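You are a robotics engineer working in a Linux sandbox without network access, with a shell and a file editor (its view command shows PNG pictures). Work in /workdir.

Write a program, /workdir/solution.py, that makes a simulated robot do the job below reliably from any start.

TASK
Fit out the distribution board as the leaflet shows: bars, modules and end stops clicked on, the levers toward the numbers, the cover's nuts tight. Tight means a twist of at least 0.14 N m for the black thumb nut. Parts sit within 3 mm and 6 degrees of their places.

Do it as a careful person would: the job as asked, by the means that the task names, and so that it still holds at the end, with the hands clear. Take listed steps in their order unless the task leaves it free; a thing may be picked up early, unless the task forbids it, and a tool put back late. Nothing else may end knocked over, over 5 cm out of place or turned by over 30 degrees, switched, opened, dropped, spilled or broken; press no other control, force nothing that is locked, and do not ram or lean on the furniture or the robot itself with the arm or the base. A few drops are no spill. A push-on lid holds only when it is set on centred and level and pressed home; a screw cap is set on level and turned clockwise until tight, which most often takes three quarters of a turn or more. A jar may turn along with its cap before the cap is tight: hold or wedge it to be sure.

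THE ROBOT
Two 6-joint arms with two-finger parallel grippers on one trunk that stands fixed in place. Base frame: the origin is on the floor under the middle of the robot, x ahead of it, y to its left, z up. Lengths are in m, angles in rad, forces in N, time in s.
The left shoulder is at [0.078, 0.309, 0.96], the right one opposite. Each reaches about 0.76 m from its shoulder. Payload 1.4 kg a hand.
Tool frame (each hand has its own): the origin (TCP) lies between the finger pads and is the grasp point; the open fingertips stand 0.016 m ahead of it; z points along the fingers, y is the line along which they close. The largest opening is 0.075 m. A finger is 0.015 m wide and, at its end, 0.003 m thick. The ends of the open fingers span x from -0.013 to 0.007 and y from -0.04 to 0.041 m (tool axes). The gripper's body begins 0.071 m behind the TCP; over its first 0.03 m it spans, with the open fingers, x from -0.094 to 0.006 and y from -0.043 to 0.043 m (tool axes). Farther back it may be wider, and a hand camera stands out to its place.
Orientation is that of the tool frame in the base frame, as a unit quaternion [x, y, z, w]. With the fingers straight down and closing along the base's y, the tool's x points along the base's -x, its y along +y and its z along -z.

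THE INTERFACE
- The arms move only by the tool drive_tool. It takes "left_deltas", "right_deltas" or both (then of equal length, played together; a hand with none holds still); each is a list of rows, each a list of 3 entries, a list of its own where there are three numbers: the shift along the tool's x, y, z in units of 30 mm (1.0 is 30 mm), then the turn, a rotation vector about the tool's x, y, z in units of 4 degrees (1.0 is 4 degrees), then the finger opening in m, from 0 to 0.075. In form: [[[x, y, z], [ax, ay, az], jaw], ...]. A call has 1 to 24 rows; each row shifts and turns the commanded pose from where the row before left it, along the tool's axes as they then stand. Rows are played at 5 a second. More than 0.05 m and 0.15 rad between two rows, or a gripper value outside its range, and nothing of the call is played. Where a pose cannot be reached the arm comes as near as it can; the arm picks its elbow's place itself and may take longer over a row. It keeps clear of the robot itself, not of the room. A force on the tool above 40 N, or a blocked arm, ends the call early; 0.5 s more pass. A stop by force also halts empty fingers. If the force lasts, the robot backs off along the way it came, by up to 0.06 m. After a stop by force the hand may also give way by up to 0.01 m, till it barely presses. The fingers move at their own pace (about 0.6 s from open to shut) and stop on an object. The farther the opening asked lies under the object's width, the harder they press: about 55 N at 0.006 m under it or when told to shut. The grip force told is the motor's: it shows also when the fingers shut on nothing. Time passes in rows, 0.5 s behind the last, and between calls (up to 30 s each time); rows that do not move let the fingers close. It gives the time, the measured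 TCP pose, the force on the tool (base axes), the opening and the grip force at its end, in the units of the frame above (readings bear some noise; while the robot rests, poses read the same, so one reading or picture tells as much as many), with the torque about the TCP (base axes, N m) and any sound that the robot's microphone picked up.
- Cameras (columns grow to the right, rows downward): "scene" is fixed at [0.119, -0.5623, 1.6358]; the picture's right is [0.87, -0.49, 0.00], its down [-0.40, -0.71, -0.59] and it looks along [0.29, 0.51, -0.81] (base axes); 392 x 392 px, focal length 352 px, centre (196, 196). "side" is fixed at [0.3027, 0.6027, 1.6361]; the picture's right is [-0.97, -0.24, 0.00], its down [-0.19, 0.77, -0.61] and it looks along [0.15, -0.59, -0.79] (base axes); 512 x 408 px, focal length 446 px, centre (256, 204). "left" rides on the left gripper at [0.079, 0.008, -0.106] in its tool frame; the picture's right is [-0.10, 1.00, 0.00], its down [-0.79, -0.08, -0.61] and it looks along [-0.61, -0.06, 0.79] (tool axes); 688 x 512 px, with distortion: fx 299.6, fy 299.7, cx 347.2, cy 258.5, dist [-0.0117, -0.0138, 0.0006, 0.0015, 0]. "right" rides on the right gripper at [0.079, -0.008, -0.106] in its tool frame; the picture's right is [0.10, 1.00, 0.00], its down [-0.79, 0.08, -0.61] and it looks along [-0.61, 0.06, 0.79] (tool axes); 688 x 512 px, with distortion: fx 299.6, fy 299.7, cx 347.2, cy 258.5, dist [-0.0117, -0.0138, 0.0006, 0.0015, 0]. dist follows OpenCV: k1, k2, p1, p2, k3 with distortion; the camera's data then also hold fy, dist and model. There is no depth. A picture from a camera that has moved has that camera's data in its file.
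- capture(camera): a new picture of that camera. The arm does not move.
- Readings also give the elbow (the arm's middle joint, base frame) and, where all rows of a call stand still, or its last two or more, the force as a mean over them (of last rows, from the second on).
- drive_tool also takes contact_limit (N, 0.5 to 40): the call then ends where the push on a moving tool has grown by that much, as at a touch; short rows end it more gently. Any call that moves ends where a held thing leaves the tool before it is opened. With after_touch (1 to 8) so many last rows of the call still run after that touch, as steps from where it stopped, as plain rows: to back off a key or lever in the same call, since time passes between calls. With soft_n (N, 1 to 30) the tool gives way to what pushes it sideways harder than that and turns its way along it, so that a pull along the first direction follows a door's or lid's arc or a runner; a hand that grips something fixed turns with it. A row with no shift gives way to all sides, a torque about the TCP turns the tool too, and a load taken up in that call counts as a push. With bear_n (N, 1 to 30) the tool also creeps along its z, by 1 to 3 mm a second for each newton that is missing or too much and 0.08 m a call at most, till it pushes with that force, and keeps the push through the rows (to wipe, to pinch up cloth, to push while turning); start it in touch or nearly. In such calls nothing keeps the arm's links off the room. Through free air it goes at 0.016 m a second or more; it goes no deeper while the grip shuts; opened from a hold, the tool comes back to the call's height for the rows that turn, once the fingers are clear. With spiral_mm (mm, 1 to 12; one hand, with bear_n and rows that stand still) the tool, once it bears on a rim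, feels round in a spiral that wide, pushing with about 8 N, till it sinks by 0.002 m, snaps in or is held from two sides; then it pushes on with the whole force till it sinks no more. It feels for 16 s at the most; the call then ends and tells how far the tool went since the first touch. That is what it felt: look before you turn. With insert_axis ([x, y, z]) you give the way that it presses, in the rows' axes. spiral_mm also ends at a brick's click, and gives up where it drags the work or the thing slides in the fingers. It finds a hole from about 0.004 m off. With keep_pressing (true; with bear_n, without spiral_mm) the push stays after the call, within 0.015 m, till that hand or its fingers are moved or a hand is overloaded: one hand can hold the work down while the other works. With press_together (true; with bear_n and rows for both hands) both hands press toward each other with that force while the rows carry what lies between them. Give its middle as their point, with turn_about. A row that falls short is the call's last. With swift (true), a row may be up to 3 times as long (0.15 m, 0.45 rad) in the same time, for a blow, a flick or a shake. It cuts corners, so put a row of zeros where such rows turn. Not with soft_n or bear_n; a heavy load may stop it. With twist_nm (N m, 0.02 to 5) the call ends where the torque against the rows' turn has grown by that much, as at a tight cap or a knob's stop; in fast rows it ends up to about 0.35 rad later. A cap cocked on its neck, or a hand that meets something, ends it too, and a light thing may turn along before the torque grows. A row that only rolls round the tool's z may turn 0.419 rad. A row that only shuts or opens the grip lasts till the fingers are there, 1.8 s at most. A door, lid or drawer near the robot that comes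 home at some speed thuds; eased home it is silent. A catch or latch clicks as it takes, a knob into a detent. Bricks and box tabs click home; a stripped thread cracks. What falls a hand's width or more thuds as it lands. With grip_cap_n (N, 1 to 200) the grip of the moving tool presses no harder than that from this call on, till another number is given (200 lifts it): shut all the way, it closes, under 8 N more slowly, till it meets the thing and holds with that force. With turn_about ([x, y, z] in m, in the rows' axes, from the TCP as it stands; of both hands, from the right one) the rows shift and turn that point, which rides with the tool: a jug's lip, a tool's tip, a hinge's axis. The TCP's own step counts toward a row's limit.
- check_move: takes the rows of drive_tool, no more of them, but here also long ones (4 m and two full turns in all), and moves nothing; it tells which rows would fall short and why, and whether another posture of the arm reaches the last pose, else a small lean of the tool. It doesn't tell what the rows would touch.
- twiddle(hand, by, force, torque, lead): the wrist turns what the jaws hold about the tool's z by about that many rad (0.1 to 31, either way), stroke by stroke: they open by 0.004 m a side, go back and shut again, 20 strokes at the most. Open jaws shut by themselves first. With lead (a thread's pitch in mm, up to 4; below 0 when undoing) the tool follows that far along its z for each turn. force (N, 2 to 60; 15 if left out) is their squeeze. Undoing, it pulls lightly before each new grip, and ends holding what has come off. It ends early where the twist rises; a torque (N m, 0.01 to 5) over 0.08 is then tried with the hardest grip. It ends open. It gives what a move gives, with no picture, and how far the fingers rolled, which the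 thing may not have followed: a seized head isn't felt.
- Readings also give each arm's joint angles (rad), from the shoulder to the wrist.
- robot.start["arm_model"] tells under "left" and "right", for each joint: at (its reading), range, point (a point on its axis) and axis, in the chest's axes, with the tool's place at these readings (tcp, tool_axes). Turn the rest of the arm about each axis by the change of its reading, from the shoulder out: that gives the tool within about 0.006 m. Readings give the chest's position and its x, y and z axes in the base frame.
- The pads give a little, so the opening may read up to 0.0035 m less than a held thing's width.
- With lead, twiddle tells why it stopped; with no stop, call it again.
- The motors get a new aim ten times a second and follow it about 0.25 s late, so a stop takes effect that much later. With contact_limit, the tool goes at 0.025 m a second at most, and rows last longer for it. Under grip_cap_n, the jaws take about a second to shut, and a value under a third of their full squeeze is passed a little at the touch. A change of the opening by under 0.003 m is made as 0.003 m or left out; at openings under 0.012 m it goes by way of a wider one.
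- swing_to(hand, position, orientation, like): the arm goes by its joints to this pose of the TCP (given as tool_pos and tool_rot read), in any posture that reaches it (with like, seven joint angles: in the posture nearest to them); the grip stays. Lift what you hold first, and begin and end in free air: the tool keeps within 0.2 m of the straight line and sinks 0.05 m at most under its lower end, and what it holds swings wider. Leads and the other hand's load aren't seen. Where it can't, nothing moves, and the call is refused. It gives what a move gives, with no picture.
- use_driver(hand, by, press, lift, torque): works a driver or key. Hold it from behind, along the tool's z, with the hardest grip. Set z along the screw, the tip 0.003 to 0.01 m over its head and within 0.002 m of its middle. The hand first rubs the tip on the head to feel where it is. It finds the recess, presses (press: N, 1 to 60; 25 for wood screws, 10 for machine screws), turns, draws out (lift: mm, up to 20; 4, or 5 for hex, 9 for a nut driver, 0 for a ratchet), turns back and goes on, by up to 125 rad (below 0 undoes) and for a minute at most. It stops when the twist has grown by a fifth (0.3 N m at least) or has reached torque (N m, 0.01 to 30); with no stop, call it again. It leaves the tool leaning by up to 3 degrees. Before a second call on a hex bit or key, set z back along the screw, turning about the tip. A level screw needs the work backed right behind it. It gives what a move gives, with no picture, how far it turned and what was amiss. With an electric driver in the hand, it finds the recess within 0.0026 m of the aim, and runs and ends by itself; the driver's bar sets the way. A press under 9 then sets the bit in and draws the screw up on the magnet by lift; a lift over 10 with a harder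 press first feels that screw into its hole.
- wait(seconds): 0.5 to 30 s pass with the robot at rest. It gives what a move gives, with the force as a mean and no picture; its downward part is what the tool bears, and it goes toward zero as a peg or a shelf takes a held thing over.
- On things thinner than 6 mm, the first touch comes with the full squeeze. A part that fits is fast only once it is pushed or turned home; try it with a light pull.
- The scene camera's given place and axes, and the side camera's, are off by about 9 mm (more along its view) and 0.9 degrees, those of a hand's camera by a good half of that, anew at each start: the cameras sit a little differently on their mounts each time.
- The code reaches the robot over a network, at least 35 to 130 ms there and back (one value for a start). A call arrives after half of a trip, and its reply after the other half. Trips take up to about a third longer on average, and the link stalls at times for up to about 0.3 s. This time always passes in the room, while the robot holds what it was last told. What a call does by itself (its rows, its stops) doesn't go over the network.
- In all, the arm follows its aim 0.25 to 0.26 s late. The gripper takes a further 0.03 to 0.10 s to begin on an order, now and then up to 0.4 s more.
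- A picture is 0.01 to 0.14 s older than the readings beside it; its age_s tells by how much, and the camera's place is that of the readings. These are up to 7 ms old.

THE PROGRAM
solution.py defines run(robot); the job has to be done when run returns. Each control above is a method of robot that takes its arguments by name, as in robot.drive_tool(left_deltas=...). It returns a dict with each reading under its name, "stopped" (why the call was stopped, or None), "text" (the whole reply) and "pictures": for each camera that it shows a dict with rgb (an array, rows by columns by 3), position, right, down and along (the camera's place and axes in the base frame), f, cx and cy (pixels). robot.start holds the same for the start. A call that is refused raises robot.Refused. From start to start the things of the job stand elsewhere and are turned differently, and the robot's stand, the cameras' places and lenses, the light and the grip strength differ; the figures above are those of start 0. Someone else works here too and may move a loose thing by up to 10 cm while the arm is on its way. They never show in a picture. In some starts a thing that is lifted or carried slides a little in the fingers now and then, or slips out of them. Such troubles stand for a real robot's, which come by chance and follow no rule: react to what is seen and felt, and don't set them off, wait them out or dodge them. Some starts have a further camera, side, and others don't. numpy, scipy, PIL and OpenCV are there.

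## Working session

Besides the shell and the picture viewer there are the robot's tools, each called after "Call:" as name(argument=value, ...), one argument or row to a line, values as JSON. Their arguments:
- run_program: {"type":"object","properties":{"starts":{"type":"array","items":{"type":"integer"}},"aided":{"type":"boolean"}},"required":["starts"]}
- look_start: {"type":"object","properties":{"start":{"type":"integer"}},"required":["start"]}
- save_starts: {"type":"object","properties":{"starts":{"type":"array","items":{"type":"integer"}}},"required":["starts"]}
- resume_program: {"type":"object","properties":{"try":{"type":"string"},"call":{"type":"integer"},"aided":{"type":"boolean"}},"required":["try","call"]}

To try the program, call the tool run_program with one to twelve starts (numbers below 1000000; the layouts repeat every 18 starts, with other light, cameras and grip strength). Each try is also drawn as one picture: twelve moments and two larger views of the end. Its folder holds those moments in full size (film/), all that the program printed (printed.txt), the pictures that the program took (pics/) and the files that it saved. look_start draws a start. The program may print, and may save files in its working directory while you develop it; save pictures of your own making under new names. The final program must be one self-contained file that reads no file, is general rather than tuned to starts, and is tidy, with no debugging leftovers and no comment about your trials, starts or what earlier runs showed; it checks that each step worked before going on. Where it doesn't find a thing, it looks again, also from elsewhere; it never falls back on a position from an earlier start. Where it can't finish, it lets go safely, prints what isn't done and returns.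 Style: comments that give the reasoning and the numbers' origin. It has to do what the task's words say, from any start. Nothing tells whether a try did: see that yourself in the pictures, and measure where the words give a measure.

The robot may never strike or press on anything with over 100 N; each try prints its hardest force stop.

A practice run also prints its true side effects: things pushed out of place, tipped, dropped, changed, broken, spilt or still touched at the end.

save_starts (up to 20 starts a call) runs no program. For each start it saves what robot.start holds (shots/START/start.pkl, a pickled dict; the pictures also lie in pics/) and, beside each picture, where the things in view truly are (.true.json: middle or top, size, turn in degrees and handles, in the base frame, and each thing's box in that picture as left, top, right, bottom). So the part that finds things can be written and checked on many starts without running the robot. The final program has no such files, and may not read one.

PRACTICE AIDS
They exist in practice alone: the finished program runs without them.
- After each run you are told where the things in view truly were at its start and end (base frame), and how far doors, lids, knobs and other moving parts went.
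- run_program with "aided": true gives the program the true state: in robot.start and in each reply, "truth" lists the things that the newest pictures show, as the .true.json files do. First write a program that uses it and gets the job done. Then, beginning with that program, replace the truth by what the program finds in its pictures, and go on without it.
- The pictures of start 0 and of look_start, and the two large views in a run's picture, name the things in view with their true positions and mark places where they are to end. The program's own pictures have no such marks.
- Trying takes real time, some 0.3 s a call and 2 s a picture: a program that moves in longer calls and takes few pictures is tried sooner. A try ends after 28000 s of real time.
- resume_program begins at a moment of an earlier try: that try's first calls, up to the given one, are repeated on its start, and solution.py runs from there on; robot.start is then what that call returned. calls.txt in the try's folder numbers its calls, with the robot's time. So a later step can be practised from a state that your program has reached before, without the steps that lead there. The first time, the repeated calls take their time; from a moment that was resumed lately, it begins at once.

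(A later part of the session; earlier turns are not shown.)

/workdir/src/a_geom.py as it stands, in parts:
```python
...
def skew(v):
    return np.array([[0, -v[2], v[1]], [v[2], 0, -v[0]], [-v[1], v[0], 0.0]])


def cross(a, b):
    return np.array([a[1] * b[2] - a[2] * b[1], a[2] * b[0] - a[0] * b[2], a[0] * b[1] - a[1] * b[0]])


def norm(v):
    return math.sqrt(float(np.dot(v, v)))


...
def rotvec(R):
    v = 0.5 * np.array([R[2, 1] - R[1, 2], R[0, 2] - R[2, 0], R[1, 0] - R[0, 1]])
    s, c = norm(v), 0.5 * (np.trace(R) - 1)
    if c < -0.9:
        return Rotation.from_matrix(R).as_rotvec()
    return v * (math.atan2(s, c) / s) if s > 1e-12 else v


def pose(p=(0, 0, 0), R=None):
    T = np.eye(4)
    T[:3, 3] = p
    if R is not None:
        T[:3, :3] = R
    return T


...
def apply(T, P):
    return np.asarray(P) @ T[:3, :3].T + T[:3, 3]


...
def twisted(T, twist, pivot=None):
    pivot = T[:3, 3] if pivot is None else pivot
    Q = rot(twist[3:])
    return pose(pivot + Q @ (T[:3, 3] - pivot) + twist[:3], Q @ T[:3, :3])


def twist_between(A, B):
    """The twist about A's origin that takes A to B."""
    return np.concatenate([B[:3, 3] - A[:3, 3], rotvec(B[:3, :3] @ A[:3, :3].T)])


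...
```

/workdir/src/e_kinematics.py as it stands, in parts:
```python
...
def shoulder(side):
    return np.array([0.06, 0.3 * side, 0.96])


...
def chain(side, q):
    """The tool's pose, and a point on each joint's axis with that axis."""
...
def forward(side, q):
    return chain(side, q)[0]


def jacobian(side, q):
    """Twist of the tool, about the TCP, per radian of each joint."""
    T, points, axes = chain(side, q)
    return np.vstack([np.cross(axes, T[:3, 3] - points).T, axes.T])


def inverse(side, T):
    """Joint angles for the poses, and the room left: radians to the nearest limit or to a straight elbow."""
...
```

Call:
run_program(
  starts=[0,1,2,3,4,5,6,7,8,9,10,11],
)

```text
start 0: the program crashed; ended at 18 s after 23 calls; force stops 0; side effects: none; picture: runs/010_start0/film.png
truly, at the start (base frame, m): black cable entry middle [0.532, 0.367, 0.751], turned 145.0 degrees; black cable entry middle [0.541, -0.219, 0.751], turned 108.0 degrees; copper busbar middle [0.313, 0.073, 0.743], turned 101.0 degrees; board cover middle [0.676, -0.035, 0.771], turned -90.0 degrees; wide red main switch middle [0.365, 0.316, 0.758], turned -139.0 degrees; wide black leakage breaker middle [0.715, -0.26, 0.758], turned -85.0 degrees; yellow band breaker middle [0.575, 0.161, 0.778], turned -102.0 degrees; blue band breaker middle [0.343, 0.208, 0.778], turned -68.0 degrees; blue band breaker middle [0.594, -0.281, 0.778], turned -103.0 degrees; red band breaker middle [0.461, -0.242, 0.778], turned -87.0 degrees; green band breaker middle [0.472, 0.216, 0.778], turned -72.0 degrees; red band breaker middle [0.443, 0.141, 0.778], turned -90.0 degrees; green band breaker middle [0.424, -0.332, 0.778], turned -103.0 degrees; plain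 blank module middle [0.581, -0.366, 0.749], turned 35.0 degrees; grey end stop middle [0.691, 0.212, 0.745], turned -42.0 degrees; black thumb nut middle [0.381, 0.091, 0.747], turned 96.0 degrees
truly, at the end (base frame, m): black cable entry middle [0.532, 0.367, 0.751], turned 145.0 degrees; black cable entry middle [0.541, -0.219, 0.751], turned 108.0 degrees; copper busbar middle [0.313, 0.073, 0.743], turned 101.0 degrees; board cover middle [0.676, -0.035, 0.771], turned -90.0 degrees; wide red main switch middle [0.365, 0.316, 0.758], turned -139.0 degrees; wide black leakage breaker middle [0.715, -0.26, 0.758], turned -85.0 degrees; yellow band breaker middle [0.575, 0.161, 0.778], turned -102.0 degrees; blue band breaker middle [0.343, 0.208, 0.778], turned -68.0 degrees; blue band breaker middle [0.594, -0.281, 0.778], turned -103.0 degrees; red band breaker middle [0.461, -0.242, 0.778], turned -87.0 degrees; green band breaker middle [0.472, 0.216, 0.778], turned -72.0 degrees; red band breaker middle [0.443, 0.141, 0.778], turned -90.0 degrees; green band breaker middle [0.424, -0.332, 0.778], turned -103.0 degrees; plain blank module middle [0.581, -0.366, 0.749], turned 35.0 degrees; grey end stop middle [0.691, 0.212, 0.745], turned -42.0 degrees; black thumb nut middle [0.381, 0.091, 0.747], turned 96.0 degrees
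Traceback (most recent call last):
  File "solution.py", line 13, in run
    for h in H: r=swing(h,np.array(q))
                  ~~~~~^^^^^^^^^^^^^^^
  File "solution.py", line 7, in swing
    T=forward(H[h],q); return robot.swing_to(hand=h,position=T[:3,3].tolist(),orientation=Rotation.from_matrix(T[:3,:3]).as_quat().tolist(),like=np.insert(q,2,0).tolist())
                              ~~~~~~~~~~~~~~^^^^^^^^^^^^^^^^^^^^^^^^^^^^^^^^^^^^^^^^^^^^^^^^^^^^^^^^^^^^^^^^^^^^^^^^^^^^^^^^^^^^^^^^^^^^^^^^^^^^^^^^^^^^^^^^^^^^^^^^^^^^^^^
Refused: it found no way there; nothing moved

start 1: the program crashed; ended at 17 s after 23 calls; force stops 0; side effects: none; picture: runs/010_start1/film.png
truly, at the start (base frame, m): black cable entry middle [0.709, 0.123, 0.751], turned 103.0 degrees; black cable entry middle [0.395, -0.213, 0.751], turned -79.0 degrees; copper busbar middle [0.382, -0.064, 0.743], turned -85.0 degrees; board cover middle [0.671, -0.08, 0.771], turned -86.0 degrees; wide red main switch middle [0.766, 0.205, 0.758], turned 4.0 degrees; wide black leakage breaker middle [0.35, -0.415, 0.758], turned 59.0 degrees; yellow band breaker middle [0.552, 0.113, 0.778], turned -97.0 degrees; blue band breaker middle [0.443, 0.15, 0.778], turned -79.0 degrees; blue band breaker middle [0.542, -0.379, 0.778], turned -70.0 degrees; red band breaker middle [0.466, -0.286, 0.778], turned -64.0 degrees; green band breaker middle [0.543, 0.203, 0.778], turned -100.0 degrees; red band breaker middle [0.431, 0.101, 0.778], turned -98.0 degrees; green band breaker middle [0.362, -0.319, 0.778], turned -106.0 degrees; plain blank module middle [0.605, -0.282, 0.749], turned 4.0 degrees; grey end stop middle [0.498, 0.302, 0.745], turned 114.0 degrees; black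 thumb nut middle [0.394, 0.238, 0.747], turned 45.0 degrees
truly, at the end (base frame, m): black cable entry middle [0.709, 0.123, 0.751], turned 103.0 degrees; black cable entry middle [0.395, -0.213, 0.751], turned -79.0 degrees; copper busbar middle [0.382, -0.064, 0.743], turned -85.0 degrees; board cover middle [0.671, -0.08, 0.771], turned -86.0 degrees; wide red main switch middle [0.766, 0.205, 0.758], turned 4.0 degrees; wide black leakage breaker middle [0.35, -0.415, 0.758], turned 59.0 degrees; yellow band breaker middle [0.552, 0.113, 0.778], turned -97.0 degrees; blue band breaker middle [0.443, 0.15, 0.778], turned -79.0 degrees; blue band breaker middle [0.542, -0.379, 0.778], turned -70.0 degrees; red band breaker middle [0.466, -0.286, 0.778], turned -64.0 degrees; green band breaker middle [0.543, 0.203, 0.778], turned -100.0 degrees; red band breaker middle [0.431, 0.101, 0.778], turned -98.0 degrees; green band breaker middle [0.362, -0.319, 0.778], turned -106.0 degrees; plain blank module middle [0.605, -0.282, 0.749], turned 4.0 degrees; grey end stop middle [0.498, 0.302, 0.745], turned 114.0 degrees; black thumb nut middle [0.394, 0.238, 0.747], turned 45.0 degrees
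Traceback (most recent call last):
  File "solution.py", line 13, in run
    for h in H: r=swing(h,np.array(q))
                  ~~~~~^^^^^^^^^^^^^^^
  File "solution.py", line 7, in swing
    T=forward(H[h],q); return robot.swing_to(hand=h,position=T[:3,3].tolist(),orientation=Rotation.from_matrix(T[:3,:3]).as_quat().tolist(),like=np.insert(q,2,0).tolist())
                              ~~~~~~~~~~~~~~^^^^^^^^^^^^^^^^^^^^^^^^^^^^^^^^^^^^^^^^^^^^^^^^^^^^^^^^^^^^^^^^^^^^^^^^^^^^^^^^^^^^^^^^^^^^^^^^^^^^^^^^^^^^^^^^^^^^^^^^^^^^^^^
Refused: it found no way there; nothing moved

start 2: the program crashed; ended at 17 s after 23 calls; force stops 0; side effects: none; picture: runs/010_start2/film.png
truly, at the start (base frame, m): black cable entry middle [0.374, 0.367, 0.751], turned 3.0 degrees; black cable entry middle [0.346, -0.332, 0.751], turned -145.0 degrees; copper busbar middle [0.528, -0.023, 0.748], turned -90.0 degrees; board cover middle [0.668, -0.044, 0.771], turned -91.0 degrees; wide red main switch middle [0.466, 0.326, 0.758], turned 146.0 degrees; wide black leakage breaker middle [0.687, -0.342, 0.758], turned -114.0 degrees; yellow band breaker middle [0.544, 0.169, 0.778], turned -88.0 degrees; blue band breaker middle [0.435, 0.218, 0.778], turned -85.0 degrees; blue band breaker middle [0.556, -0.306, 0.778], turned -73.0 degrees; red band breaker middle [0.394, -0.23, 0.778], turned -90.0 degrees; green band breaker middle [0.544, 0.225, 0.778], turned -63.0 degrees; red band breaker middle [0.375, 0.14, 0.778], turned -92.0 degrees; green band breaker middle [0.374, -0.278, 0.778], turned -92.0 degrees; plain blank module middle [0.552, -0.25, 0.775], turned -80.0 degrees; grey end stop middle [0.741, 0.245, 0.745], turned -106.0 degrees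; black thumb nut middle [0.67, 0.238, 0.747], turned 4.0 degrees
truly, at the end (base frame, m): black cable entry middle [0.374, 0.367, 0.751], turned 3.0 degrees; black cable entry middle [0.346, -0.332, 0.751], turned -145.0 degrees; copper busbar middle [0.528, -0.023, 0.748], turned -90.0 degrees; board cover middle [0.668, -0.044, 0.771], turned -91.0 degrees; wide red main switch middle [0.466, 0.326, 0.758], turned 146.0 degrees; wide black leakage breaker middle [0.687, -0.342, 0.758], turned -114.0 degrees; yellow band breaker middle [0.544, 0.169, 0.778], turned -88.0 degrees; blue band breaker middle [0.435, 0.218, 0.778], turned -85.0 degrees; blue band breaker middle [0.556, -0.306, 0.778], turned -73.0 degrees; red band breaker middle [0.394, -0.23, 0.778], turned -90.0 degrees; green band breaker middle [0.544, 0.225, 0.778], turned -63.0 degrees; red band breaker middle [0.375, 0.14, 0.778], turned -92.0 degrees; green band breaker middle [0.374, -0.278, 0.778], turned -92.0 degrees; plain blank module middle [0.552, -0.25, 0.775], turned -80.0 degrees; grey end stop middle [0.741, 0.245, 0.745], turned -106.0 degrees; black thumb nut middle [0.67, 0.238, 0.747], turned 4.0 degrees
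Traceback (most recent call last):
  File "solution.py", line 13, in run
    for h in H: r=swing(h,np.array(q))
                  ~~~~~^^^^^^^^^^^^^^^
  File "solution.py", line 7, in swing
    T=forward(H[h],q); return robot.swing_to(hand=h,position=T[:3,3].tolist(),orientation=Rotation.from_matrix(T[:3,:3]).as_quat().tolist(),like=np.insert(q,2,0).tolist())
                              ~~~~~~~~~~~~~~^^^^^^^^^^^^^^^^^^^^^^^^^^^^^^^^^^^^^^^^^^^^^^^^^^^^^^^^^^^^^^^^^^^^^^^^^^^^^^^^^^^^^^^^^^^^^^^^^^^^^^^^^^^^^^^^^^^^^^^^^^^^^^^
Refused: it found no way there; nothing moved

start 3: the program crashed; ended at 17 s after 23 calls; force stops 0; side effects: none; picture: runs/010_start3/film.png
truly, at the start (base frame, m): black cable entry middle [0.421, 0.22, 0.751], turned 25.0 degrees; black cable entry middle [0.501, -0.472, 0.751], turned 170.0 degrees; copper busbar middle [0.439, -0.119, 0.743], turned -85.0 degrees; board cover middle [0.722, -0.133, 0.771], turned -86.0 degrees; wide red main switch middle [0.749, 0.105, 0.758], turned 38.0 degrees; wide black leakage breaker middle [0.644, -0.482, 0.758], turned -76.0 degrees; yellow band breaker middle [0.626, 0.073, 0.778], turned -90.0 degrees; blue band breaker middle [0.436, 0.1, 0.778], turned -92.0 degrees; blue band breaker middle [0.623, -0.368, 0.778], turned -81.0 degrees; red band breaker middle [0.488, -0.323, 0.778], turned -99.0 degrees; green band breaker middle [0.615, 0.154, 0.778], turned -66.0 degrees; red band breaker middle [0.496, 0.05, 0.778], turned -84.0 degrees; green band breaker middle [0.456, -0.384, 0.778], turned -83.0 degrees; plain blank module middle [0.78, -0.388, 0.749], turned -127.0 degrees; grey end stop middle [0.631, 0.25, 0.745], turned 103.0 degrees; black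 thumb nut middle [0.556, 0.226, 0.747], turned -139.0 degrees
truly, at the end (base frame, m): black cable entry middle [0.421, 0.22, 0.751], turned 25.0 degrees; black cable entry middle [0.501, -0.472, 0.751], turned 170.0 degrees; copper busbar middle [0.439, -0.119, 0.743], turned -85.0 degrees; board cover middle [0.722, -0.133, 0.771], turned -86.0 degrees; wide red main switch middle [0.749, 0.105, 0.758], turned 38.0 degrees; wide black leakage breaker middle [0.644, -0.482, 0.758], turned -76.0 degrees; yellow band breaker middle [0.626, 0.073, 0.778], turned -90.0 degrees; blue band breaker middle [0.436, 0.1, 0.778], turned -92.0 degrees; blue band breaker middle [0.623, -0.368, 0.778], turned -81.0 degrees; red band breaker middle [0.488, -0.323, 0.778], turned -99.0 degrees; green band breaker middle [0.615, 0.154, 0.778], turned -66.0 degrees; red band breaker middle [0.496, 0.05, 0.778], turned -84.0 degrees; green band breaker middle [0.456, -0.384, 0.778], turned -83.0 degrees; plain blank module middle [0.78, -0.388, 0.749], turned -127.0 degrees; grey end stop middle [0.631, 0.25, 0.745], turned 103.0 degrees; black thumb nut middle [0.556, 0.226, 0.747], turned -139.0 degrees
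Traceback (most recent call last):
  File "solution.py", line 13, in run
    for h in H: r=swing(h,np.array(q))
                  ~~~~~^^^^^^^^^^^^^^^
  File "solution.py", line 7, in swing
    T=forward(H[h],q); return robot.swing_to(hand=h,position=T[:3,3].tolist(),orientation=Rotation.from_matrix(T[:3,:3]).as_quat().tolist(),like=np.insert(q,2,0).tolist())
                              ~~~~~~~~~~~~~~^^^^^^^^^^^^^^^^^^^^^^^^^^^^^^^^^^^^^^^^^^^^^^^^^^^^^^^^^^^^^^^^^^^^^^^^^^^^^^^^^^^^^^^^^^^^^^^^^^^^^^^^^^^^^^^^^^^^^^^^^^^^^^^
Refused: it found no way there; nothing moved

start 4: the program crashed; ended at 16 s after 23 calls; force stops 0; side effects: none; picture: runs/010_start4/film.png
truly, at the start (base frame, m): black cable entry middle [0.463, 0.163, 0.751], turned -124.0 degrees; black cable entry middle [0.518, -0.41, 0.751], turned 37.0 degrees; copper busbar middle [0.328, -0.201, 0.743], turned -145.0 degrees; board cover middle [0.678, -0.09, 0.771], turned -90.0 degrees; wide red main switch middle [0.668, 0.165, 0.758], turned 149.0 degrees; wide black leakage breaker middle [0.613, -0.428, 0.758], turned 107.0 degrees; yellow band breaker middle [0.547, 0.089, 0.778], turned -103.0 degrees; blue band breaker middle [0.376, 0.194, 0.778], turned -72.0 degrees; blue band breaker middle [0.576, -0.332, 0.778], turned -75.0 degrees; red band breaker middle [0.379, -0.286, 0.778], turned -93.0 degrees; green band breaker middle [0.537, 0.176, 0.778], turned -74.0 degrees; red band breaker middle [0.431, 0.104, 0.778], turned -100.0 degrees; green band breaker middle [0.449, -0.336, 0.778], turned -77.0 degrees; plain blank module middle [0.483, -0.27, 0.775], turned -97.0 degrees; grey end stop middle [0.568, 0.288, 0.745], turned 70.0 degrees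; black thumb nut middle [0.323, 0.039, 0.747], turned 170.0 degrees
truly, at the end (base frame, m): black cable entry middle [0.463, 0.163, 0.751], turned -124.0 degrees; black cable entry middle [0.518, -0.41, 0.751], turned 37.0 degrees; copper busbar middle [0.328, -0.201, 0.743], turned -145.0 degrees; board cover middle [0.678, -0.09, 0.771], turned -90.0 degrees; wide red main switch middle [0.668, 0.165, 0.758], turned 149.0 degrees; wide black leakage breaker middle [0.613, -0.428, 0.758], turned 107.0 degrees; yellow band breaker middle [0.547, 0.089, 0.778], turned -103.0 degrees; blue band breaker middle [0.376, 0.194, 0.778], turned -72.0 degrees; blue band breaker middle [0.576, -0.332, 0.778], turned -75.0 degrees; red band breaker middle [0.379, -0.286, 0.778], turned -93.0 degrees; green band breaker middle [0.537, 0.176, 0.778], turned -74.0 degrees; red band breaker middle [0.431, 0.104, 0.778], turned -100.0 degrees; green band breaker middle [0.449, -0.336, 0.778], turned -77.0 degrees; plain blank module middle [0.483, -0.27, 0.775], turned -97.0 degrees; grey end stop middle [0.568, 0.288, 0.745], turned 70.0 degrees; black thumb nut middle [0.323, 0.039, 0.747], turned 170.0 degrees
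Traceback (most recent call last):
  File "solution.py", line 13, in run
    for h in H: r=swing(h,np.array(q))
                  ~~~~~^^^^^^^^^^^^^^^
  File "solution.py", line 7, in swing
    T=forward(H[h],q); return robot.swing_to(hand=h,position=T[:3,3].tolist(),orientation=Rotation.from_matrix(T[:3,:3]).as_quat().tolist(),like=np.insert(q,2,0).tolist())
                              ~~~~~~~~~~~~~~^^^^^^^^^^^^^^^^^^^^^^^^^^^^^^^^^^^^^^^^^^^^^^^^^^^^^^^^^^^^^^^^^^^^^^^^^^^^^^^^^^^^^^^^^^^^^^^^^^^^^^^^^^^^^^^^^^^^^^^^^^^^^^^
Refused: it found no way there; nothing moved

start 5: the program crashed; ended at 16 s after 23 calls; force stops 0; side effects: none; picture: runs/010_start5/film.png
truly, at the start (base frame, m): black cable entry middle [0.488, 0.306, 0.751], turned -152.0 degrees; black cable entry middle [0.667, -0.323, 0.751], turned 83.0 degrees; copper busbar middle [0.303, -0.063, 0.743], turned 97.0 degrees; board cover middle [0.682, -0.049, 0.771], turned -88.0 degrees; wide red main switch middle [0.735, 0.225, 0.758], turned -168.0 degrees; wide black leakage breaker middle [0.499, -0.363, 0.758], turned 15.0 degrees; yellow band breaker middle [0.55, 0.136, 0.778], turned -100.0 degrees; blue band breaker middle [0.433, 0.234, 0.778], turned -85.0 degrees; blue band breaker middle [0.616, -0.281, 0.778], turned -88.0 degrees; red band breaker middle [0.432, -0.224, 0.778], turned -109.0 degrees; green band breaker middle [0.539, 0.207, 0.778], turned -72.0 degrees; red band breaker middle [0.425, 0.183, 0.778], turned -95.0 degrees; green band breaker middle [0.455, -0.288, 0.778], turned -89.0 degrees; plain blank module middle [0.54, -0.236, 0.775], turned -93.0 degrees; grey end stop middle [0.65, 0.167, 0.745], turned -81.0 degrees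; black thumb nut middle [0.307, 0.049, 0.747], turned 23.0 degrees
truly, at the end (base frame, m): black cable entry middle [0.488, 0.306, 0.751], turned -152.0 degrees; black cable entry middle [0.667, -0.323, 0.751], turned 83.0 degrees; copper busbar middle [0.303, -0.063, 0.743], turned 97.0 degrees; board cover middle [0.682, -0.049, 0.771], turned -88.0 degrees; wide red main switch middle [0.735, 0.225, 0.758], turned -168.0 degrees; wide black leakage breaker middle [0.499, -0.363, 0.758], turned 15.0 degrees; yellow band breaker middle [0.55, 0.136, 0.778], turned -100.0 degrees; blue band breaker middle [0.433, 0.234, 0.778], turned -85.0 degrees; blue band breaker middle [0.616, -0.281, 0.778], turned -88.0 degrees; red band breaker middle [0.432, -0.224, 0.778], turned -109.0 degrees; green band breaker middle [0.539, 0.207, 0.778], turned -72.0 degrees; red band breaker middle [0.425, 0.183, 0.778], turned -95.0 degrees; green band breaker middle [0.455, -0.288, 0.778], turned -89.0 degrees; plain blank module middle [0.54, -0.236, 0.775], turned -93.0 degrees; grey end stop middle [0.65, 0.167, 0.745], turned -81.0 degrees; black thumb nut middle [0.307, 0.049, 0.747], turned 23.0 degrees
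Traceback (most recent call last):
  File "solution.py", line 13, in run
    for h in H: r=swing(h,np.array(q))
                  ~~~~~^^^^^^^^^^^^^^^
  File "solution.py", line 7, in swing
    T=forward(H[h],q); return robot.swing_to(hand=h,position=T[:3,3].tolist(),orientation=Rotation.from_matrix(T[:3,:3]).as_quat().tolist(),like=np.insert(q,2,0).tolist())
                              ~~~~~~~~~~~~~~^^^^^^^^^^^^^^^^^^^^^^^^^^^^^^^^^^^^^^^^^^^^^^^^^^^^^^^^^^^^^^^^^^^^^^^^^^^^^^^^^^^^^^^^^^^^^^^^^^^^^^^^^^^^^^^^^^^^^^^^^^^^^^^
Refused: it found no way there; nothing moved

start 6: the program crashed; ended at 17 s after 23 calls; force stops 0; side effects: none; picture: runs/010_start6/film.png
truly, at the start (base frame, m): black cable entry middle [0.45, 0.359, 0.751], turned -178.0 degrees; black cable entry middle [0.599, -0.262, 0.751], turned 146.0 degrees; copper busbar middle [0.435, 0.017, 0.748], turned -75.0 degrees; board cover middle [0.676, 0.019, 0.771], turned 83.0 degrees; wide red main switch middle [0.669, 0.294, 0.758], turned -98.0 degrees; wide black leakage breaker middle [0.701, -0.226, 0.758], turned 17.0 degrees; yellow band breaker middle [0.583, 0.211, 0.778], turned -83.0 degrees; blue band breaker middle [0.398, 0.244, 0.778], turned -90.0 degrees; blue band breaker middle [0.591, -0.175, 0.778], turned -97.0 degrees; red band breaker middle [0.45, -0.184, 0.778], turned -83.0 degrees; green band breaker middle [0.516, 0.254, 0.778], turned -88.0 degrees; red band breaker middle [0.427, 0.205, 0.778], turned -83.0 degrees; green band breaker middle [0.423, -0.235, 0.778], turned -97.0 degrees; plain blank module middle [0.319, -0.117, 0.749], turned -159.0 degrees; grey end stop middle [0.449, 0.455, 0.745], turned -9.0 degrees;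 black thumb nut middle [0.339, 0.35, 0.747], turned 158.0 degrees
truly, at the end (base frame, m): black cable entry middle [0.45, 0.359, 0.751], turned -178.0 degrees; black cable entry middle [0.599, -0.262, 0.751], turned 146.0 degrees; copper busbar middle [0.435, 0.017, 0.748], turned -75.0 degrees; board cover middle [0.676, 0.019, 0.771], turned 83.0 degrees; wide red main switch middle [0.669, 0.294, 0.758], turned -98.0 degrees; wide black leakage breaker middle [0.701, -0.226, 0.758], turned 17.0 degrees; yellow band breaker middle [0.583, 0.211, 0.778], turned -83.0 degrees; blue band breaker middle [0.398, 0.244, 0.778], turned -90.0 degrees; blue band breaker middle [0.591, -0.175, 0.778], turned -97.0 degrees; red band breaker middle [0.45, -0.184, 0.778], turned -83.0 degrees; green band breaker middle [0.516, 0.254, 0.778], turned -88.0 degrees; red band breaker middle [0.427, 0.205, 0.778], turned -83.0 degrees; green band breaker middle [0.423, -0.235, 0.778], turned -97.0 degrees; plain blank module middle [0.319, -0.117, 0.749], turned -159.0 degrees; grey end stop middle [0.449, 0.455, 0.745], turned -9.0 degrees; black thumb nut middle [0.339, 0.35, 0.747], turned 158.0 degrees
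Traceback (most recent call last):
  File "solution.py", line 13, in run
    for h in H: r=swing(h,np.array(q))
                  ~~~~~^^^^^^^^^^^^^^^
  File "solution.py", line 7, in swing
    T=forward(H[h],q); return robot.swing_to(hand=h,position=T[:3,3].tolist(),orientation=Rotation.from_matrix(T[:3,:3]).as_quat().tolist(),like=np.insert(q,2,0).tolist())
                              ~~~~~~~~~~~~~~^^^^^^^^^^^^^^^^^^^^^^^^^^^^^^^^^^^^^^^^^^^^^^^^^^^^^^^^^^^^^^^^^^^^^^^^^^^^^^^^^^^^^^^^^^^^^^^^^^^^^^^^^^^^^^^^^^^^^^^^^^^^^^^
Refused: it found no way there; nothing moved

start 7: the program crashed; ended at 17 s after 23 calls; force stops 0; side effects: none; picture: runs/010_start7/film.png
truly, at the start (base frame, m): black cable entry middle [0.53, 0.2, 0.751], turned 167.0 degrees; black cable entry middle [0.359, -0.371, 0.751], turned 172.0 degrees; copper busbar middle [0.35, -0.04, 0.755], turned -90.0 degrees; board cover middle [0.678, -0.04, 0.771], turned -90.0 degrees; wide red main switch middle [0.698, 0.206, 0.758], turned 36.0 degrees; wide black leakage breaker middle [0.499, -0.393, 0.758], turned -100.0 degrees; yellow band breaker middle [0.534, 0.149, 0.778], turned -107.0 degrees; blue band breaker middle [0.428, 0.248, 0.778], turned -58.0 degrees; blue band breaker middle [0.558, -0.313, 0.778], turned -81.0 degrees; red band breaker middle [0.409, -0.245, 0.778], turned -89.0 degrees; green band breaker middle [0.57, 0.244, 0.778], turned -97.0 degrees; red band breaker middle [0.416, 0.175, 0.778], turned -95.0 degrees; green band breaker middle [0.353, -0.298, 0.778], turned -103.0 degrees; plain blank module middle [0.547, -0.264, 0.749], turned 0.0 degrees; grey end stop middle [0.514, 0.326, 0.745], turned -78.0 degrees; black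 thumb nut middle [0.349, 0.23, 0.747], turned 37.0 degrees
truly, at the end (base frame, m): black cable entry middle [0.53, 0.2, 0.751], turned 167.0 degrees; black cable entry middle [0.359, -0.371, 0.751], turned 172.0 degrees; copper busbar middle [0.35, -0.04, 0.755], turned -90.0 degrees; board cover middle [0.678, -0.04, 0.771], turned -90.0 degrees; wide red main switch middle [0.698, 0.206, 0.758], turned 36.0 degrees; wide black leakage breaker middle [0.499, -0.393, 0.758], turned -100.0 degrees; yellow band breaker middle [0.534, 0.149, 0.778], turned -107.0 degrees; blue band breaker middle [0.428, 0.248, 0.778], turned -58.0 degrees; blue band breaker middle [0.558, -0.313, 0.778], turned -81.0 degrees; red band breaker middle [0.409, -0.245, 0.778], turned -89.0 degrees; green band breaker middle [0.57, 0.244, 0.778], turned -97.0 degrees; red band breaker middle [0.416, 0.175, 0.778], turned -95.0 degrees; green band breaker middle [0.353, -0.298, 0.778], turned -103.0 degrees; plain blank module middle [0.547, -0.264, 0.749], turned 0.0 degrees; grey end stop middle [0.514, 0.326, 0.745], turned -78.0 degrees; black thumb nut middle [0.349, 0.23, 0.747], turned 37.0 degrees
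Traceback (most recent call last):
  File "solution.py", line 13, in run
    for h in H: r=swing(h,np.array(q))
                  ~~~~~^^^^^^^^^^^^^^^
  File "solution.py", line 7, in swing
    T=forward(H[h],q); return robot.swing_to(hand=h,position=T[:3,3].tolist(),orientation=Rotation.from_matrix(T[:3,:3]).as_quat().tolist(),like=np.insert(q,2,0).tolist())
                              ~~~~~~~~~~~~~~^^^^^^^^^^^^^^^^^^^^^^^^^^^^^^^^^^^^^^^^^^^^^^^^^^^^^^^^^^^^^^^^^^^^^^^^^^^^^^^^^^^^^^^^^^^^^^^^^^^^^^^^^^^^^^^^^^^^^^^^^^^^^^^
Refused: it found no way there; nothing moved

start 8: the program crashed; ended at 18 s after 23 calls; force stops 0; side effects: none; picture: runs/010_start8/film.png
truly, at the start (base frame, m): black cable entry middle [0.441, 0.386, 0.751], turned -167.0 degrees; black cable entry middle [0.72, -0.318, 0.751], turned -52.0 degrees; copper busbar middle [0.444, -0.032, 0.748], turned 90.0 degrees; board cover middle [0.689, 0.05, 0.771], turned 91.0 degrees; wide red main switch middle [0.631, 0.365, 0.758], turned 56.0 degrees; wide black leakage breaker middle [0.719, -0.206, 0.758], turned 60.0 degrees; yellow band breaker middle [0.536, 0.158, 0.778], turned -78.0 degrees; blue band breaker middle [0.394, 0.251, 0.778], turned -114.0 degrees; blue band breaker middle [0.59, -0.296, 0.778], turned -89.0 degrees; red band breaker middle [0.426, -0.248, 0.778], turned -84.0 degrees; green band breaker middle [0.515, 0.207, 0.778], turned -89.0 degrees; red band breaker middle [0.393, 0.174, 0.778], turned -65.0 degrees; green band breaker middle [0.479, -0.336, 0.778], turned -72.0 degrees; plain blank module middle [0.605, -0.223, 0.749], turned 152.0 degrees; grey end stop middle [0.491, 0.278, 0.745], turned 16.0 degrees; black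 thumb nut middle [0.75, 0.234, 0.747], turned 170.0 degrees
truly, at the end (base frame, m): black cable entry middle [0.441, 0.386, 0.751], turned -167.0 degrees; black cable entry middle [0.72, -0.318, 0.751], turned -52.0 degrees; copper busbar middle [0.444, -0.032, 0.748], turned 90.0 degrees; board cover middle [0.689, 0.05, 0.771], turned 91.0 degrees; wide red main switch middle [0.631, 0.365, 0.758], turned 56.0 degrees; wide black leakage breaker middle [0.719, -0.206, 0.758], turned 60.0 degrees; yellow band breaker middle [0.536, 0.158, 0.778], turned -78.0 degrees; blue band breaker middle [0.394, 0.251, 0.778], turned -114.0 degrees; blue band breaker middle [0.59, -0.296, 0.778], turned -89.0 degrees; red band breaker middle [0.426, -0.248, 0.778], turned -84.0 degrees; green band breaker middle [0.515, 0.207, 0.778], turned -89.0 degrees; red band breaker middle [0.393, 0.174, 0.778], turned -65.0 degrees; green band breaker middle [0.479, -0.336, 0.778], turned -72.0 degrees; plain blank module middle [0.605, -0.223, 0.749], turned 152.0 degrees; grey end stop middle [0.491, 0.278, 0.745], turned 16.0 degrees; black thumb nut middle [0.75, 0.234, 0.747], turned 170.0 degrees
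Traceback (most recent call last):
  File "solution.py", line 13, in run
    for h in H: r=swing(h,np.array(q))
                  ~~~~~^^^^^^^^^^^^^^^
  File "solution.py", line 7, in swing
    T=forward(H[h],q); return robot.swing_to(hand=h,position=T[:3,3].tolist(),orientation=Rotation.from_matrix(T[:3,:3]).as_quat().tolist(),like=np.insert(q,2,0).tolist())
                              ~~~~~~~~~~~~~~^^^^^^^^^^^^^^^^^^^^^^^^^^^^^^^^^^^^^^^^^^^^^^^^^^^^^^^^^^^^^^^^^^^^^^^^^^^^^^^^^^^^^^^^^^^^^^^^^^^^^^^^^^^^^^^^^^^^^^^^^^^^^^^
Refused: it found no way there; nothing moved

start 9: the program crashed; ended at 16 s after 23 calls; force stops 0; side effects: none; picture: runs/010_start9/film.png
truly, at the start (base frame, m): black cable entry middle [0.324, 0.104, 0.751], turned -179.0 degrees; black cable entry middle [0.337, -0.346, 0.751], turned 68.0 degrees; copper busbar middle [0.52, -0.102, 0.75], turned -90.0 degrees; board cover middle [0.679, -0.026, 0.771], turned -96.0 degrees; wide red main switch middle [0.398, 0.391, 0.758], turned 157.0 degrees; wide black leakage breaker middle [0.541, -0.375, 0.758], turned -133.0 degrees; yellow band breaker middle [0.531, 0.167, 0.778], turned -98.0 degrees; blue band breaker middle [0.39, 0.226, 0.778], turned -111.0 degrees; blue band breaker middle [0.545, -0.29, 0.778], turned -89.0 degrees; red band breaker middle [0.345, -0.221, 0.778], turned -68.0 degrees; green band breaker middle [0.513, 0.239, 0.778], turned -74.0 degrees; red band breaker middle [0.36, 0.151, 0.778], turned -82.0 degrees; green band breaker middle [0.432, -0.28, 0.778], turned -89.0 degrees; plain blank module middle [0.648, -0.237, 0.749], turned 152.0 degrees; grey end stop middle [0.691, 0.183, 0.745], turned -100.0 degrees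; black thumb nut middle [0.596, 0.32, 0.747], turned 115.0 degrees
truly, at the end (base frame, m): black cable entry middle [0.324, 0.104, 0.751], turned -179.0 degrees; black cable entry middle [0.337, -0.346, 0.751], turned 68.0 degrees; copper busbar middle [0.52, -0.102, 0.75], turned -90.0 degrees; board cover middle [0.679, -0.026, 0.771], turned -96.0 degrees; wide red main switch middle [0.398, 0.391, 0.758], turned 157.0 degrees; wide black leakage breaker middle [0.541, -0.375, 0.758], turned -133.0 degrees; yellow band breaker middle [0.531, 0.167, 0.778], turned -98.0 degrees; blue band breaker middle [0.39, 0.226, 0.778], turned -111.0 degrees; blue band breaker middle [0.545, -0.29, 0.778], turned -89.0 degrees; red band breaker middle [0.345, -0.221, 0.778], turned -68.0 degrees; green band breaker middle [0.513, 0.239, 0.778], turned -74.0 degrees; red band breaker middle [0.36, 0.151, 0.778], turned -82.0 degrees; green band breaker middle [0.432, -0.28, 0.778], turned -89.0 degrees; plain blank module middle [0.648, -0.237, 0.749], turned 152.0 degrees; grey end stop middle [0.691, 0.183, 0.745], turned -100.0 degrees; black thumb nut middle [0.596, 0.32, 0.747], turned 115.0 degrees
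Traceback (most recent call last):
  File "solution.py", line 13, in run
    for h in H: r=swing(h,np.array(q))
                  ~~~~~^^^^^^^^^^^^^^^
  File "solution.py", line 7, in swing
    T=forward(H[h],q); return robot.swing_to(hand=h,position=T[:3,3].tolist(),orientation=Rotation.from_matrix(T[:3,:3]).as_quat().tolist(),like=np.insert(q,2,0).tolist())
                              ~~~~~~~~~~~~~~^^^^^^^^^^^^^^^^^^^^^^^^^^^^^^^^^^^^^^^^^^^^^^^^^^^^^^^^^^^^^^^^^^^^^^^^^^^^^^^^^^^^^^^^^^^^^^^^^^^^^^^^^^^^^^^^^^^^^^^^^^^^^^^
Refused: it found no way there; nothing moved

start 10: the program crashed; ended at 16 s after 23 calls; force stops 0; side effects: none; picture: runs/010_start10/film.png
truly, at the start (base frame, m): black cable entry middle [0.539, 0.339, 0.751], turned -157.0 degrees; black cable entry middle [0.39, -0.407, 0.751], turned 16.0 degrees; copper busbar middle [0.385, 0.003, 0.75], turned 74.0 degrees; board cover middle [0.675, -0.031, 0.771], turned -92.0 degrees; wide red main switch middle [0.412, 0.317, 0.758], turned -144.0 degrees; wide black leakage breaker middle [0.668, -0.305, 0.758], turned 89.0 degrees; yellow band breaker middle [0.577, 0.149, 0.778], turned -88.0 degrees; blue band breaker middle [0.439, 0.221, 0.778], turned -78.0 degrees; blue band breaker middle [0.533, -0.293, 0.778], turned -90.0 degrees; red band breaker middle [0.377, -0.224, 0.778], turned -102.0 degrees; green band breaker middle [0.587, 0.235, 0.778], turned -65.0 degrees; red band breaker middle [0.42, 0.144, 0.778], turned -91.0 degrees; green band breaker middle [0.365, -0.321, 0.778], turned -118.0 degrees; plain blank module middle [0.582, -0.382, 0.775], turned -101.0 degrees; grey end stop middle [0.708, 0.269, 0.745], turned -76.0 degrees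; black thumb nut middle [0.298, 0.146, 0.747], turned -84.0 degrees
truly, at the end (base frame, m): black cable entry middle [0.539, 0.339, 0.751], turned -157.0 degrees; black cable entry middle [0.39, -0.407, 0.751], turned 16.0 degrees; copper busbar middle [0.385, 0.003, 0.75], turned 74.0 degrees; board cover middle [0.675, -0.031, 0.771], turned -92.0 degrees; wide red main switch middle [0.412, 0.317, 0.758], turned -144.0 degrees; wide black leakage breaker middle [0.668, -0.305, 0.758], turned 89.0 degrees; yellow band breaker middle [0.577, 0.149, 0.778], turned -88.0 degrees; blue band breaker middle [0.439, 0.221, 0.778], turned -78.0 degrees; blue band breaker middle [0.533, -0.293, 0.778], turned -90.0 degrees; red band breaker middle [0.377, -0.224, 0.778], turned -102.0 degrees; green band breaker middle [0.587, 0.235, 0.778], turned -65.0 degrees; red band breaker middle [0.42, 0.144, 0.778], turned -91.0 degrees; green band breaker middle [0.365, -0.321, 0.778], turned -118.0 degrees; plain blank module middle [0.582, -0.382, 0.775], turned -101.0 degrees; grey end stop middle [0.708, 0.269, 0.745], turned -76.0 degrees; black thumb nut middle [0.298, 0.146, 0.747], turned -84.0 degrees
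Traceback (most recent call last):
  File "solution.py", line 13, in run
    for h in H: r=swing(h,np.array(q))
                  ~~~~~^^^^^^^^^^^^^^^
  File "solution.py", line 7, in swing
    T=forward(H[h],q); return robot.swing_to(hand=h,position=T[:3,3].tolist(),orientation=Rotation.from_matrix(T[:3,:3]).as_quat().tolist(),like=np.insert(q,2,0).tolist())
                              ~~~~~~~~~~~~~~^^^^^^^^^^^^^^^^^^^^^^^^^^^^^^^^^^^^^^^^^^^^^^^^^^^^^^^^^^^^^^^^^^^^^^^^^^^^^^^^^^^^^^^^^^^^^^^^^^^^^^^^^^^^^^^^^^^^^^^^^^^^^^^
Refused: it found no way there; nothing moved

start 11: the program crashed; ended at 17 s after 23 calls; force stops 0; side effects: none; picture: runs/010_start11/film.png
truly, at the start (base frame, m): black cable entry middle [0.698, 0.19, 0.751], turned 124.0 degrees; black cable entry middle [0.478, -0.363, 0.751], turned 86.0 degrees; copper busbar middle [0.35, -0.04, 0.755], turned -90.0 degrees; board cover middle [0.67, -0.038, 0.771], turned -89.0 degrees; wide red main switch middle [0.326, 0.3, 0.758], turned -175.0 degrees; wide black leakage breaker middle [0.61, -0.351, 0.758], turned 119.0 degrees; yellow band breaker middle [0.536, 0.161, 0.778], turned -108.0 degrees; blue band breaker middle [0.405, 0.203, 0.778], turned -80.0 degrees; blue band breaker middle [0.573, -0.289, 0.778], turned -91.0 degrees; red band breaker middle [0.425, -0.238, 0.778], turned -83.0 degrees; green band breaker middle [0.527, 0.243, 0.778], turned -94.0 degrees; red band breaker middle [0.416, 0.151, 0.778], turned -100.0 degrees; green band breaker middle [0.444, -0.291, 0.778], turned -95.0 degrees; plain blank module middle [0.334, -0.331, 0.749], turned -134.0 degrees; grey end stop middle [0.423, 0.363, 0.745], turned 1.0 degrees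; black thumb nut middle [0.493, 0.342, 0.747], turned -53.0 degrees
truly, at the end (base frame, m): black cable entry middle [0.698, 0.19, 0.751], turned 124.0 degrees; black cable entry middle [0.478, -0.363, 0.751], turned 86.0 degrees; copper busbar middle [0.35, -0.04, 0.755], turned -90.0 degrees; board cover middle [0.67, -0.038, 0.771], turned -89.0 degrees; wide red main switch middle [0.326, 0.3, 0.758], turned -175.0 degrees; wide black leakage breaker middle [0.61, -0.351, 0.758], turned 119.0 degrees; yellow band breaker middle [0.536, 0.161, 0.778], turned -108.0 degrees; blue band breaker middle [0.405, 0.203, 0.778], turned -80.0 degrees; blue band breaker middle [0.573, -0.289, 0.778], turned -91.0 degrees; red band breaker middle [0.425, -0.238, 0.778], turned -83.0 degrees; green band breaker middle [0.527, 0.243, 0.778], turned -94.0 degrees; red band breaker middle [0.416, 0.151, 0.778], turned -100.0 degrees; green band breaker middle [0.444, -0.291, 0.778], turned -95.0 degrees; plain blank module middle [0.334, -0.331, 0.749], turned -134.0 degrees; grey end stop middle [0.423, 0.363, 0.745], turned 1.0 degrees; black thumb nut middle [0.493, 0.342, 0.747], turned -53.0 degrees
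Traceback (most recent call last):
  File "solution.py", line 13, in run
    for h in H: r=swing(h,np.array(q))
                  ~~~~~^^^^^^^^^^^^^^^
  File "solution.py", line 7, in swing
    T=forward(H[h],q); return robot.swing_to(hand=h,position=T[:3,3].tolist(),orientation=Rotation.from_matrix(T[:3,:3]).as_quat().tolist(),like=np.insert(q,2,0).tolist())
                              ~~~~~~~~~~~~~~^^^^^^^^^^^^^^^^^^^^^^^^^^^^^^^^^^^^^^^^^^^^^^^^^^^^^^^^^^^^^^^^^^^^^^^^^^^^^^^^^^^^^^^^^^^^^^^^^^^^^^^^^^^^^^^^^^^^^^^^^^^^^^^
Refused: it found no way there; nothing moved
```

```bash
cd /workdir
cat > src/f_calibration.py <<'E'


# ---------------------------------------------------------------------------
# Where the hands truly are. The motors' readings are off by degrees, so a
# Kalman filter learns each arm's errors, and the board's place, from pictures.
# ---------------------------------------------------------------------------
class Calibration:
    # For each arm: joint zeros (6), sag of three joints under the hand's weight (3), the twist of the shoulder (6)
    # and of the tool (6), and a remainder (6) that holds only near the posture in which it was seen.
    ARM_SPREAD = np.concatenate([[0.035] * 6, [0.04, 0.06, 0.08], [4 * MM] * 3, [0.012] * 3, [1.5 * MM] * 3, [0.01] * 3,
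                                 [0.7 * MM] * 3, [0.003] * 3])
    PART = {1: slice(3, 30), -1: slice(30, 57)}
    REMAINDER_REACH = 0.5  # rad of joint travel over which the remainder fades

    def __init__(self):
        self.x = np.zeros(57)  # begins with the board's x, y and heading
        self.P = np.diag(np.concatenate([[0.02, 0.02, 0.08], self.ARM_SPREAD, self.ARM_SPREAD]) ** 2)
        self.seen_at = {1: np.zeros(6), -1: np.zeros(6)}

    def board(self):
        return pose((self.x[0], self.x[1], TABLE_Z), rz(self.x[2]))

    def fading(self, side, q):
        return math.exp(-0.5 * (norm(q - self.seen_at[side]) / self.REMAINDER_REACH) ** 2)

    def tool(self, side, q, x=None):
        """The true pose of the tool at these motor angles."""
        x = self.x[self.PART[side]] if x is None else x
        T, points, axes = chain(side, q)
        levers = np.cross(axes[1:4], apply(T, (-0.04, 0, -0.11)) - points[1:4]) @ -Z
        T = forward(side, q + x[:6] + np.concatenate([[0], x[6:9] * levers, [0, 0]]))
        T = twisted(T, x[9:15], shoulder(side)) @ pose(x[15:18], rot(x[18:21]))
        return twisted(T, x[21:] * self.fading(side, q))

    def motors(self, side, T):
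        """The motor angles that put the tool truly there, and the room left to the limits."""
        nominal = T
        q, room = inverse(side, T)
        for _ in range(5):
            nominal = T @ inv(self.tool(side, q)) @ forward(side, q)
            q, room = inverse(side, nominal)
        return q, room

    def move_to(self, side, q):
        """Let the remainder fade before a picture from a new posture is used."""
        keep, last = self.fading(side, q), np.arange(57)[self.PART[side]][21:]
        self.x[last] *= keep
        self.P[last] *= keep
        self.P[:, last] *= keep
        self.P[last, last] += (1 - keep ** 2) * self.ARM_SPREAD[21:] ** 2 + (0.1 * self.ARM_SPREAD[21:]) ** 2
        self.seen_at[side] = q

    def sensitivity(self, side, q, pivot):
        """How the hand twists about the pivot with each unknown."""
        x = self.x[self.PART[side]]
        T = self.tool(side, q)
        H = np.zeros((6, 57))
        H[:, self.PART[side]] = np.array([twist_between(T, self.tool(side, q, x + 1e-6 * e)) for e in np.eye(27)]).T / 1e-6
        H[:3] -= skew(pivot - T[:3, 3]) @ H[3:]
        return H

    def board_sensitivity(self, pivot):
        H = np.zeros((6, 57))
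        H[0, 0] = H[1, 1] = H[5, 2] = 1
        H[:3, 2] = cross(Z, pivot - self.board()[:3, 3])
        return H

    def learn(self, H, prior, twist, covariance):
        """Take over what a fit found, which began from the prior H P H' plus the doubt about the thing itself."""
        gain = self.P @ H.T @ np.linalg.inv(prior)
        self.x += gain @ twist
        self.P -= gain @ (prior - covariance) @ gain.T
        self.P = (self.P + self.P.T) / 2
E
cat > src/g_arm.py <<'E'


# ---------------------------------------------------------------------------
# Moving an arm
# ---------------------------------------------------------------------------
ROW_SHIFT, ROW_TURN, ROWS_PER_CALL = 0.045, 0.135, 24  # a tenth under the limits of a row
WIDE_OPEN = 0.075


class Trouble(Exception):
    """A step did not go as planned; the caller looks again and retries."""


def camera_pose(picture):
    U, _, V = np.linalg.svd(np.column_stack([picture["right"], picture["down"], picture["along"]]))
    return pose(picture["position"], U @ V)


class Arm:
    def __init__(self, robot, name, calibration):
        self.robot, self.name, self.calibration = robot, name, calibration
        self.side = 1 if name == "left" else -1
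        self.read(robot.start)
        self.mount = inv(forward(self.side, self.q)) @ camera_pose(robot.start["pictures"][name])
        self.aim = forward(self.side, self.q)  # the commanded pose, which the rows start from
        self.jaw = WIDE_OPEN
        self.held = None
        # A moving joint trails its command by friction over stiffness (rad). These means of trial moves are
        # refined on the way, as is the steady offset that a wrong gravity compensation leaves.
        self.drag = np.array([0.004, 0.014, 0.009, 0.010, 0.008, 0.006])
        self.offset = np.zeros(6)
        self.other = None

    def read(self, reply):
        """The joint angles are told to about 1 mrad and the TCP to 0.1 mm: use both."""
        T = pose(reply[self.name + "_tool_pos"], Rotation.from_quat(reply[self.name + "_tool_rot"]).as_matrix())
        q = np.delete(reply[self.name + "_joint angles"], 2)
        weight = np.array([10.0, 10, 10, 1, 1, 1])
        J = jacobian(self.side, q) * weight[:, None]
        miss = twist_between(forward(self.side, q), T) * weight
        self.q = q + np.linalg.solve(J.T @ J + 0.3 * np.eye(6), J.T @ miss)
        self.width = reply[self.name + "_gripper_width"]
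        self.force = np.array(reply[self.name + "_contact_force"])
        self.torque = np.array(reply[self.name + "_ft_torque"])

    def tool(self):
        return self.calibration.tool(self.side, self.q)

    def rows(self, commands, jaw):
        rows = []
        for q in commands:
            T = forward(self.side, q)
            step = inv(self.aim) @ T
            rows.append([(step[:3, 3] / 0.03).tolist(), (rotvec(step[:3, :3]) / (4 * DEG)).tolist(), float(jaw)])
            self.aim = T
        return rows

    def within_limits(self, commands):
        """The commands with further ones between them where a step would be too long for a row."""
        result, last, T = [], inverse(self.side, self.aim)[0], self.aim
        for q in commands:
            q = np.clip(q, np.maximum(LOWEST, (-9, -9, FOREARM_BEND + 0.03, -9, -9, -9)) + 0.005, HIGHEST - 0.005)
            count = 1
            while True:
                between = last + np.outer(np.arange(1, count + 1) / count, q - last)
                stack = [T] + list(forward(self.side, between))
                steps = np.array([twist_between(a, b) for a, b in zip(stack, stack[1:])])
                if np.linalg.norm(steps[:, :3], axis=1).max() < ROW_SHIFT and np.linalg.norm(steps[:, 3:], axis=1).max() < ROW_TURN:
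                    break
                count += 1
            result += list(between)
            last, T = q, stack[-1]
        return result

    def picture(self):
        return self.robot.capture(camera=self.name)["pictures"][self.name]


def play(commands, **options):
    """Send lists of joint commands, one for each row, to one arm or both at once; gives the last reply."""
    commands = {arm: arm.within_limits(qs) for arm, qs in commands.items()}
    length = max(len(qs) for qs in commands.values())
    calls = -(-length // ROWS_PER_CALL)
    for k in range(calls):
        part = range(k * length // calls, (k + 1) * length // calls)
        rows = {arm.name + "_deltas": arm.rows([qs[min(i, len(qs) - 1)] for i in part], arm.jaw)
                for arm, qs in commands.items()}
        arm = next(iter(commands))
        reply = arm.robot.drive_tool(**rows, **options)
        arm.read(reply)
        arm.other.read(reply)
        if reply["stopped"]:
            break
    return reply
E
cat >> dev/dv.py <<'E'
def logged(fn):
    import traceback
    def run(robot):
        sys.stdout=open('log.txt','w',buffering=1); t0=time.time()
        try: fn(robot)
        except Exception: traceback.print_exc(file=sys.stdout); sys.__stdout__.write('EXC\n')
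        print('wall %.0f cpu %.0f'%(time.time()-t0,time.process_time()))
    return run
def make_arms(robot):
    cal=Calibration(); L,R=Arm(robot,'left',cal),Arm(robot,'right',cal); L.other,R.other=R,L; return cal,L,R
E
cat > solution.py <<'E'
exec(open('/workdir/dev/dv.py').read())
SURVEY=[[0.06,0.34,1.5,1.37,1.42,0.03],[0.18,0.58,1.33,1.1,2.0,-1.75],[0.55,0.41,1.66,0.84,2.26,-1.88],[0.38,0.45,1.45,1.25,1.6,0.6],[0.08,0.72,1.19,1.26,0.9,1.82],[-0.31,0.68,1.44,0.73,0.97,1.93]]
@logged
def run(robot):
    out=[]; cal,L,R=make_arms(robot)
    def snap(a,tag):
        pic=dict(a.picture()); pic['png']=cv2.imencode('.png',pic.pop('rgb'))[1]
        out.append(dict(h=a.name,tag=tag,pic=pic,q=a.q,w=a.width)); print(a.name,tag,a.q,a.width,a.force)
    for k,q in enumerate(SURVEY):
        q=np.array(q); r=play({L:[q,q],R:[q,q]}); print(r['time_s'],r['stopped'],[x for x in r if not x.startswith(('left_','right_'))])
        if k==0:
            for w in (0.04,0.012):
                for a in (L,R): snap(a,'jaw'); a.jaw=w
                play({L:[q]*3,R:[q]*3})
        for a in (L,R): snap(a,'survey')
    pickle.dump(out,open('log.pkl','wb'))
E
rm -rf runs/010_* runs/007_* runs/008_*
```

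```text
(no output)
```

Call:
run_program(
  starts=[0],
)

```text
start 0: the program ran to its end; ended at 24 s after 24 calls; force stops 0; side effects: none; picture: runs/011_start0/film.png
truly, at the start (base frame, m): black cable entry middle [0.532, 0.367, 0.751], turned 145.0 degrees; black cable entry middle [0.541, -0.219, 0.751], turned 108.0 degrees; copper busbar middle [0.313, 0.073, 0.743], turned 101.0 degrees; board cover middle [0.676, -0.035, 0.771], turned -90.0 degrees; wide red main switch middle [0.365, 0.316, 0.758], turned -139.0 degrees; wide black leakage breaker middle [0.715, -0.26, 0.758], turned -85.0 degrees; yellow band breaker middle [0.575, 0.161, 0.778], turned -102.0 degrees; blue band breaker middle [0.343, 0.208, 0.778], turned -68.0 degrees; blue band breaker middle [0.594, -0.281, 0.778], turned -103.0 degrees; red band breaker middle [0.461, -0.242, 0.778], turned -87.0 degrees; green band breaker middle [0.472, 0.216, 0.778], turned -72.0 degrees; red band breaker middle [0.443, 0.141, 0.778], turned -90.0 degrees; green band breaker middle [0.424, -0.332, 0.778], turned -103.0 degrees; plain blank module middle [0.581, -0.366, 0.749], turned 35.0 degrees; grey end stop middle [0.691, 0.212, 0.745], turned -42.0 degrees; black thumb nut middle [0.381, 0.091, 0.747], turned 96.0 degrees
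truly, at the end (base frame, m): black cable entry middle [0.532, 0.367, 0.751], turned 145.0 degrees; black cable entry middle [0.541, -0.219, 0.751], turned 108.0 degrees; copper busbar middle [0.313, 0.073, 0.743], turned 101.0 degrees; board cover middle [0.676, -0.035, 0.771], turned -90.0 degrees; wide red main switch middle [0.365, 0.316, 0.758], turned -139.0 degrees; wide black leakage breaker middle [0.715, -0.26, 0.758], turned -85.0 degrees; yellow band breaker middle [0.575, 0.161, 0.778], turned -102.0 degrees; blue band breaker middle [0.343, 0.208, 0.778], turned -68.0 degrees; blue band breaker middle [0.594, -0.281, 0.778], turned -103.0 degrees; red band breaker middle [0.461, -0.242, 0.778], turned -87.0 degrees; green band breaker middle [0.472, 0.216, 0.778], turned -72.0 degrees; red band breaker middle [0.443, 0.141, 0.778], turned -90.0 degrees; green band breaker middle [0.424, -0.332, 0.778], turned -103.0 degrees; plain blank module middle [0.581, -0.366, 0.749], turned 35.0 degrees; grey end stop middle [0.691, 0.212, 0.745], turned -42.0 degrees; black thumb nut middle [0.381, 0.091, 0.747], turned 96.0 degrees
```

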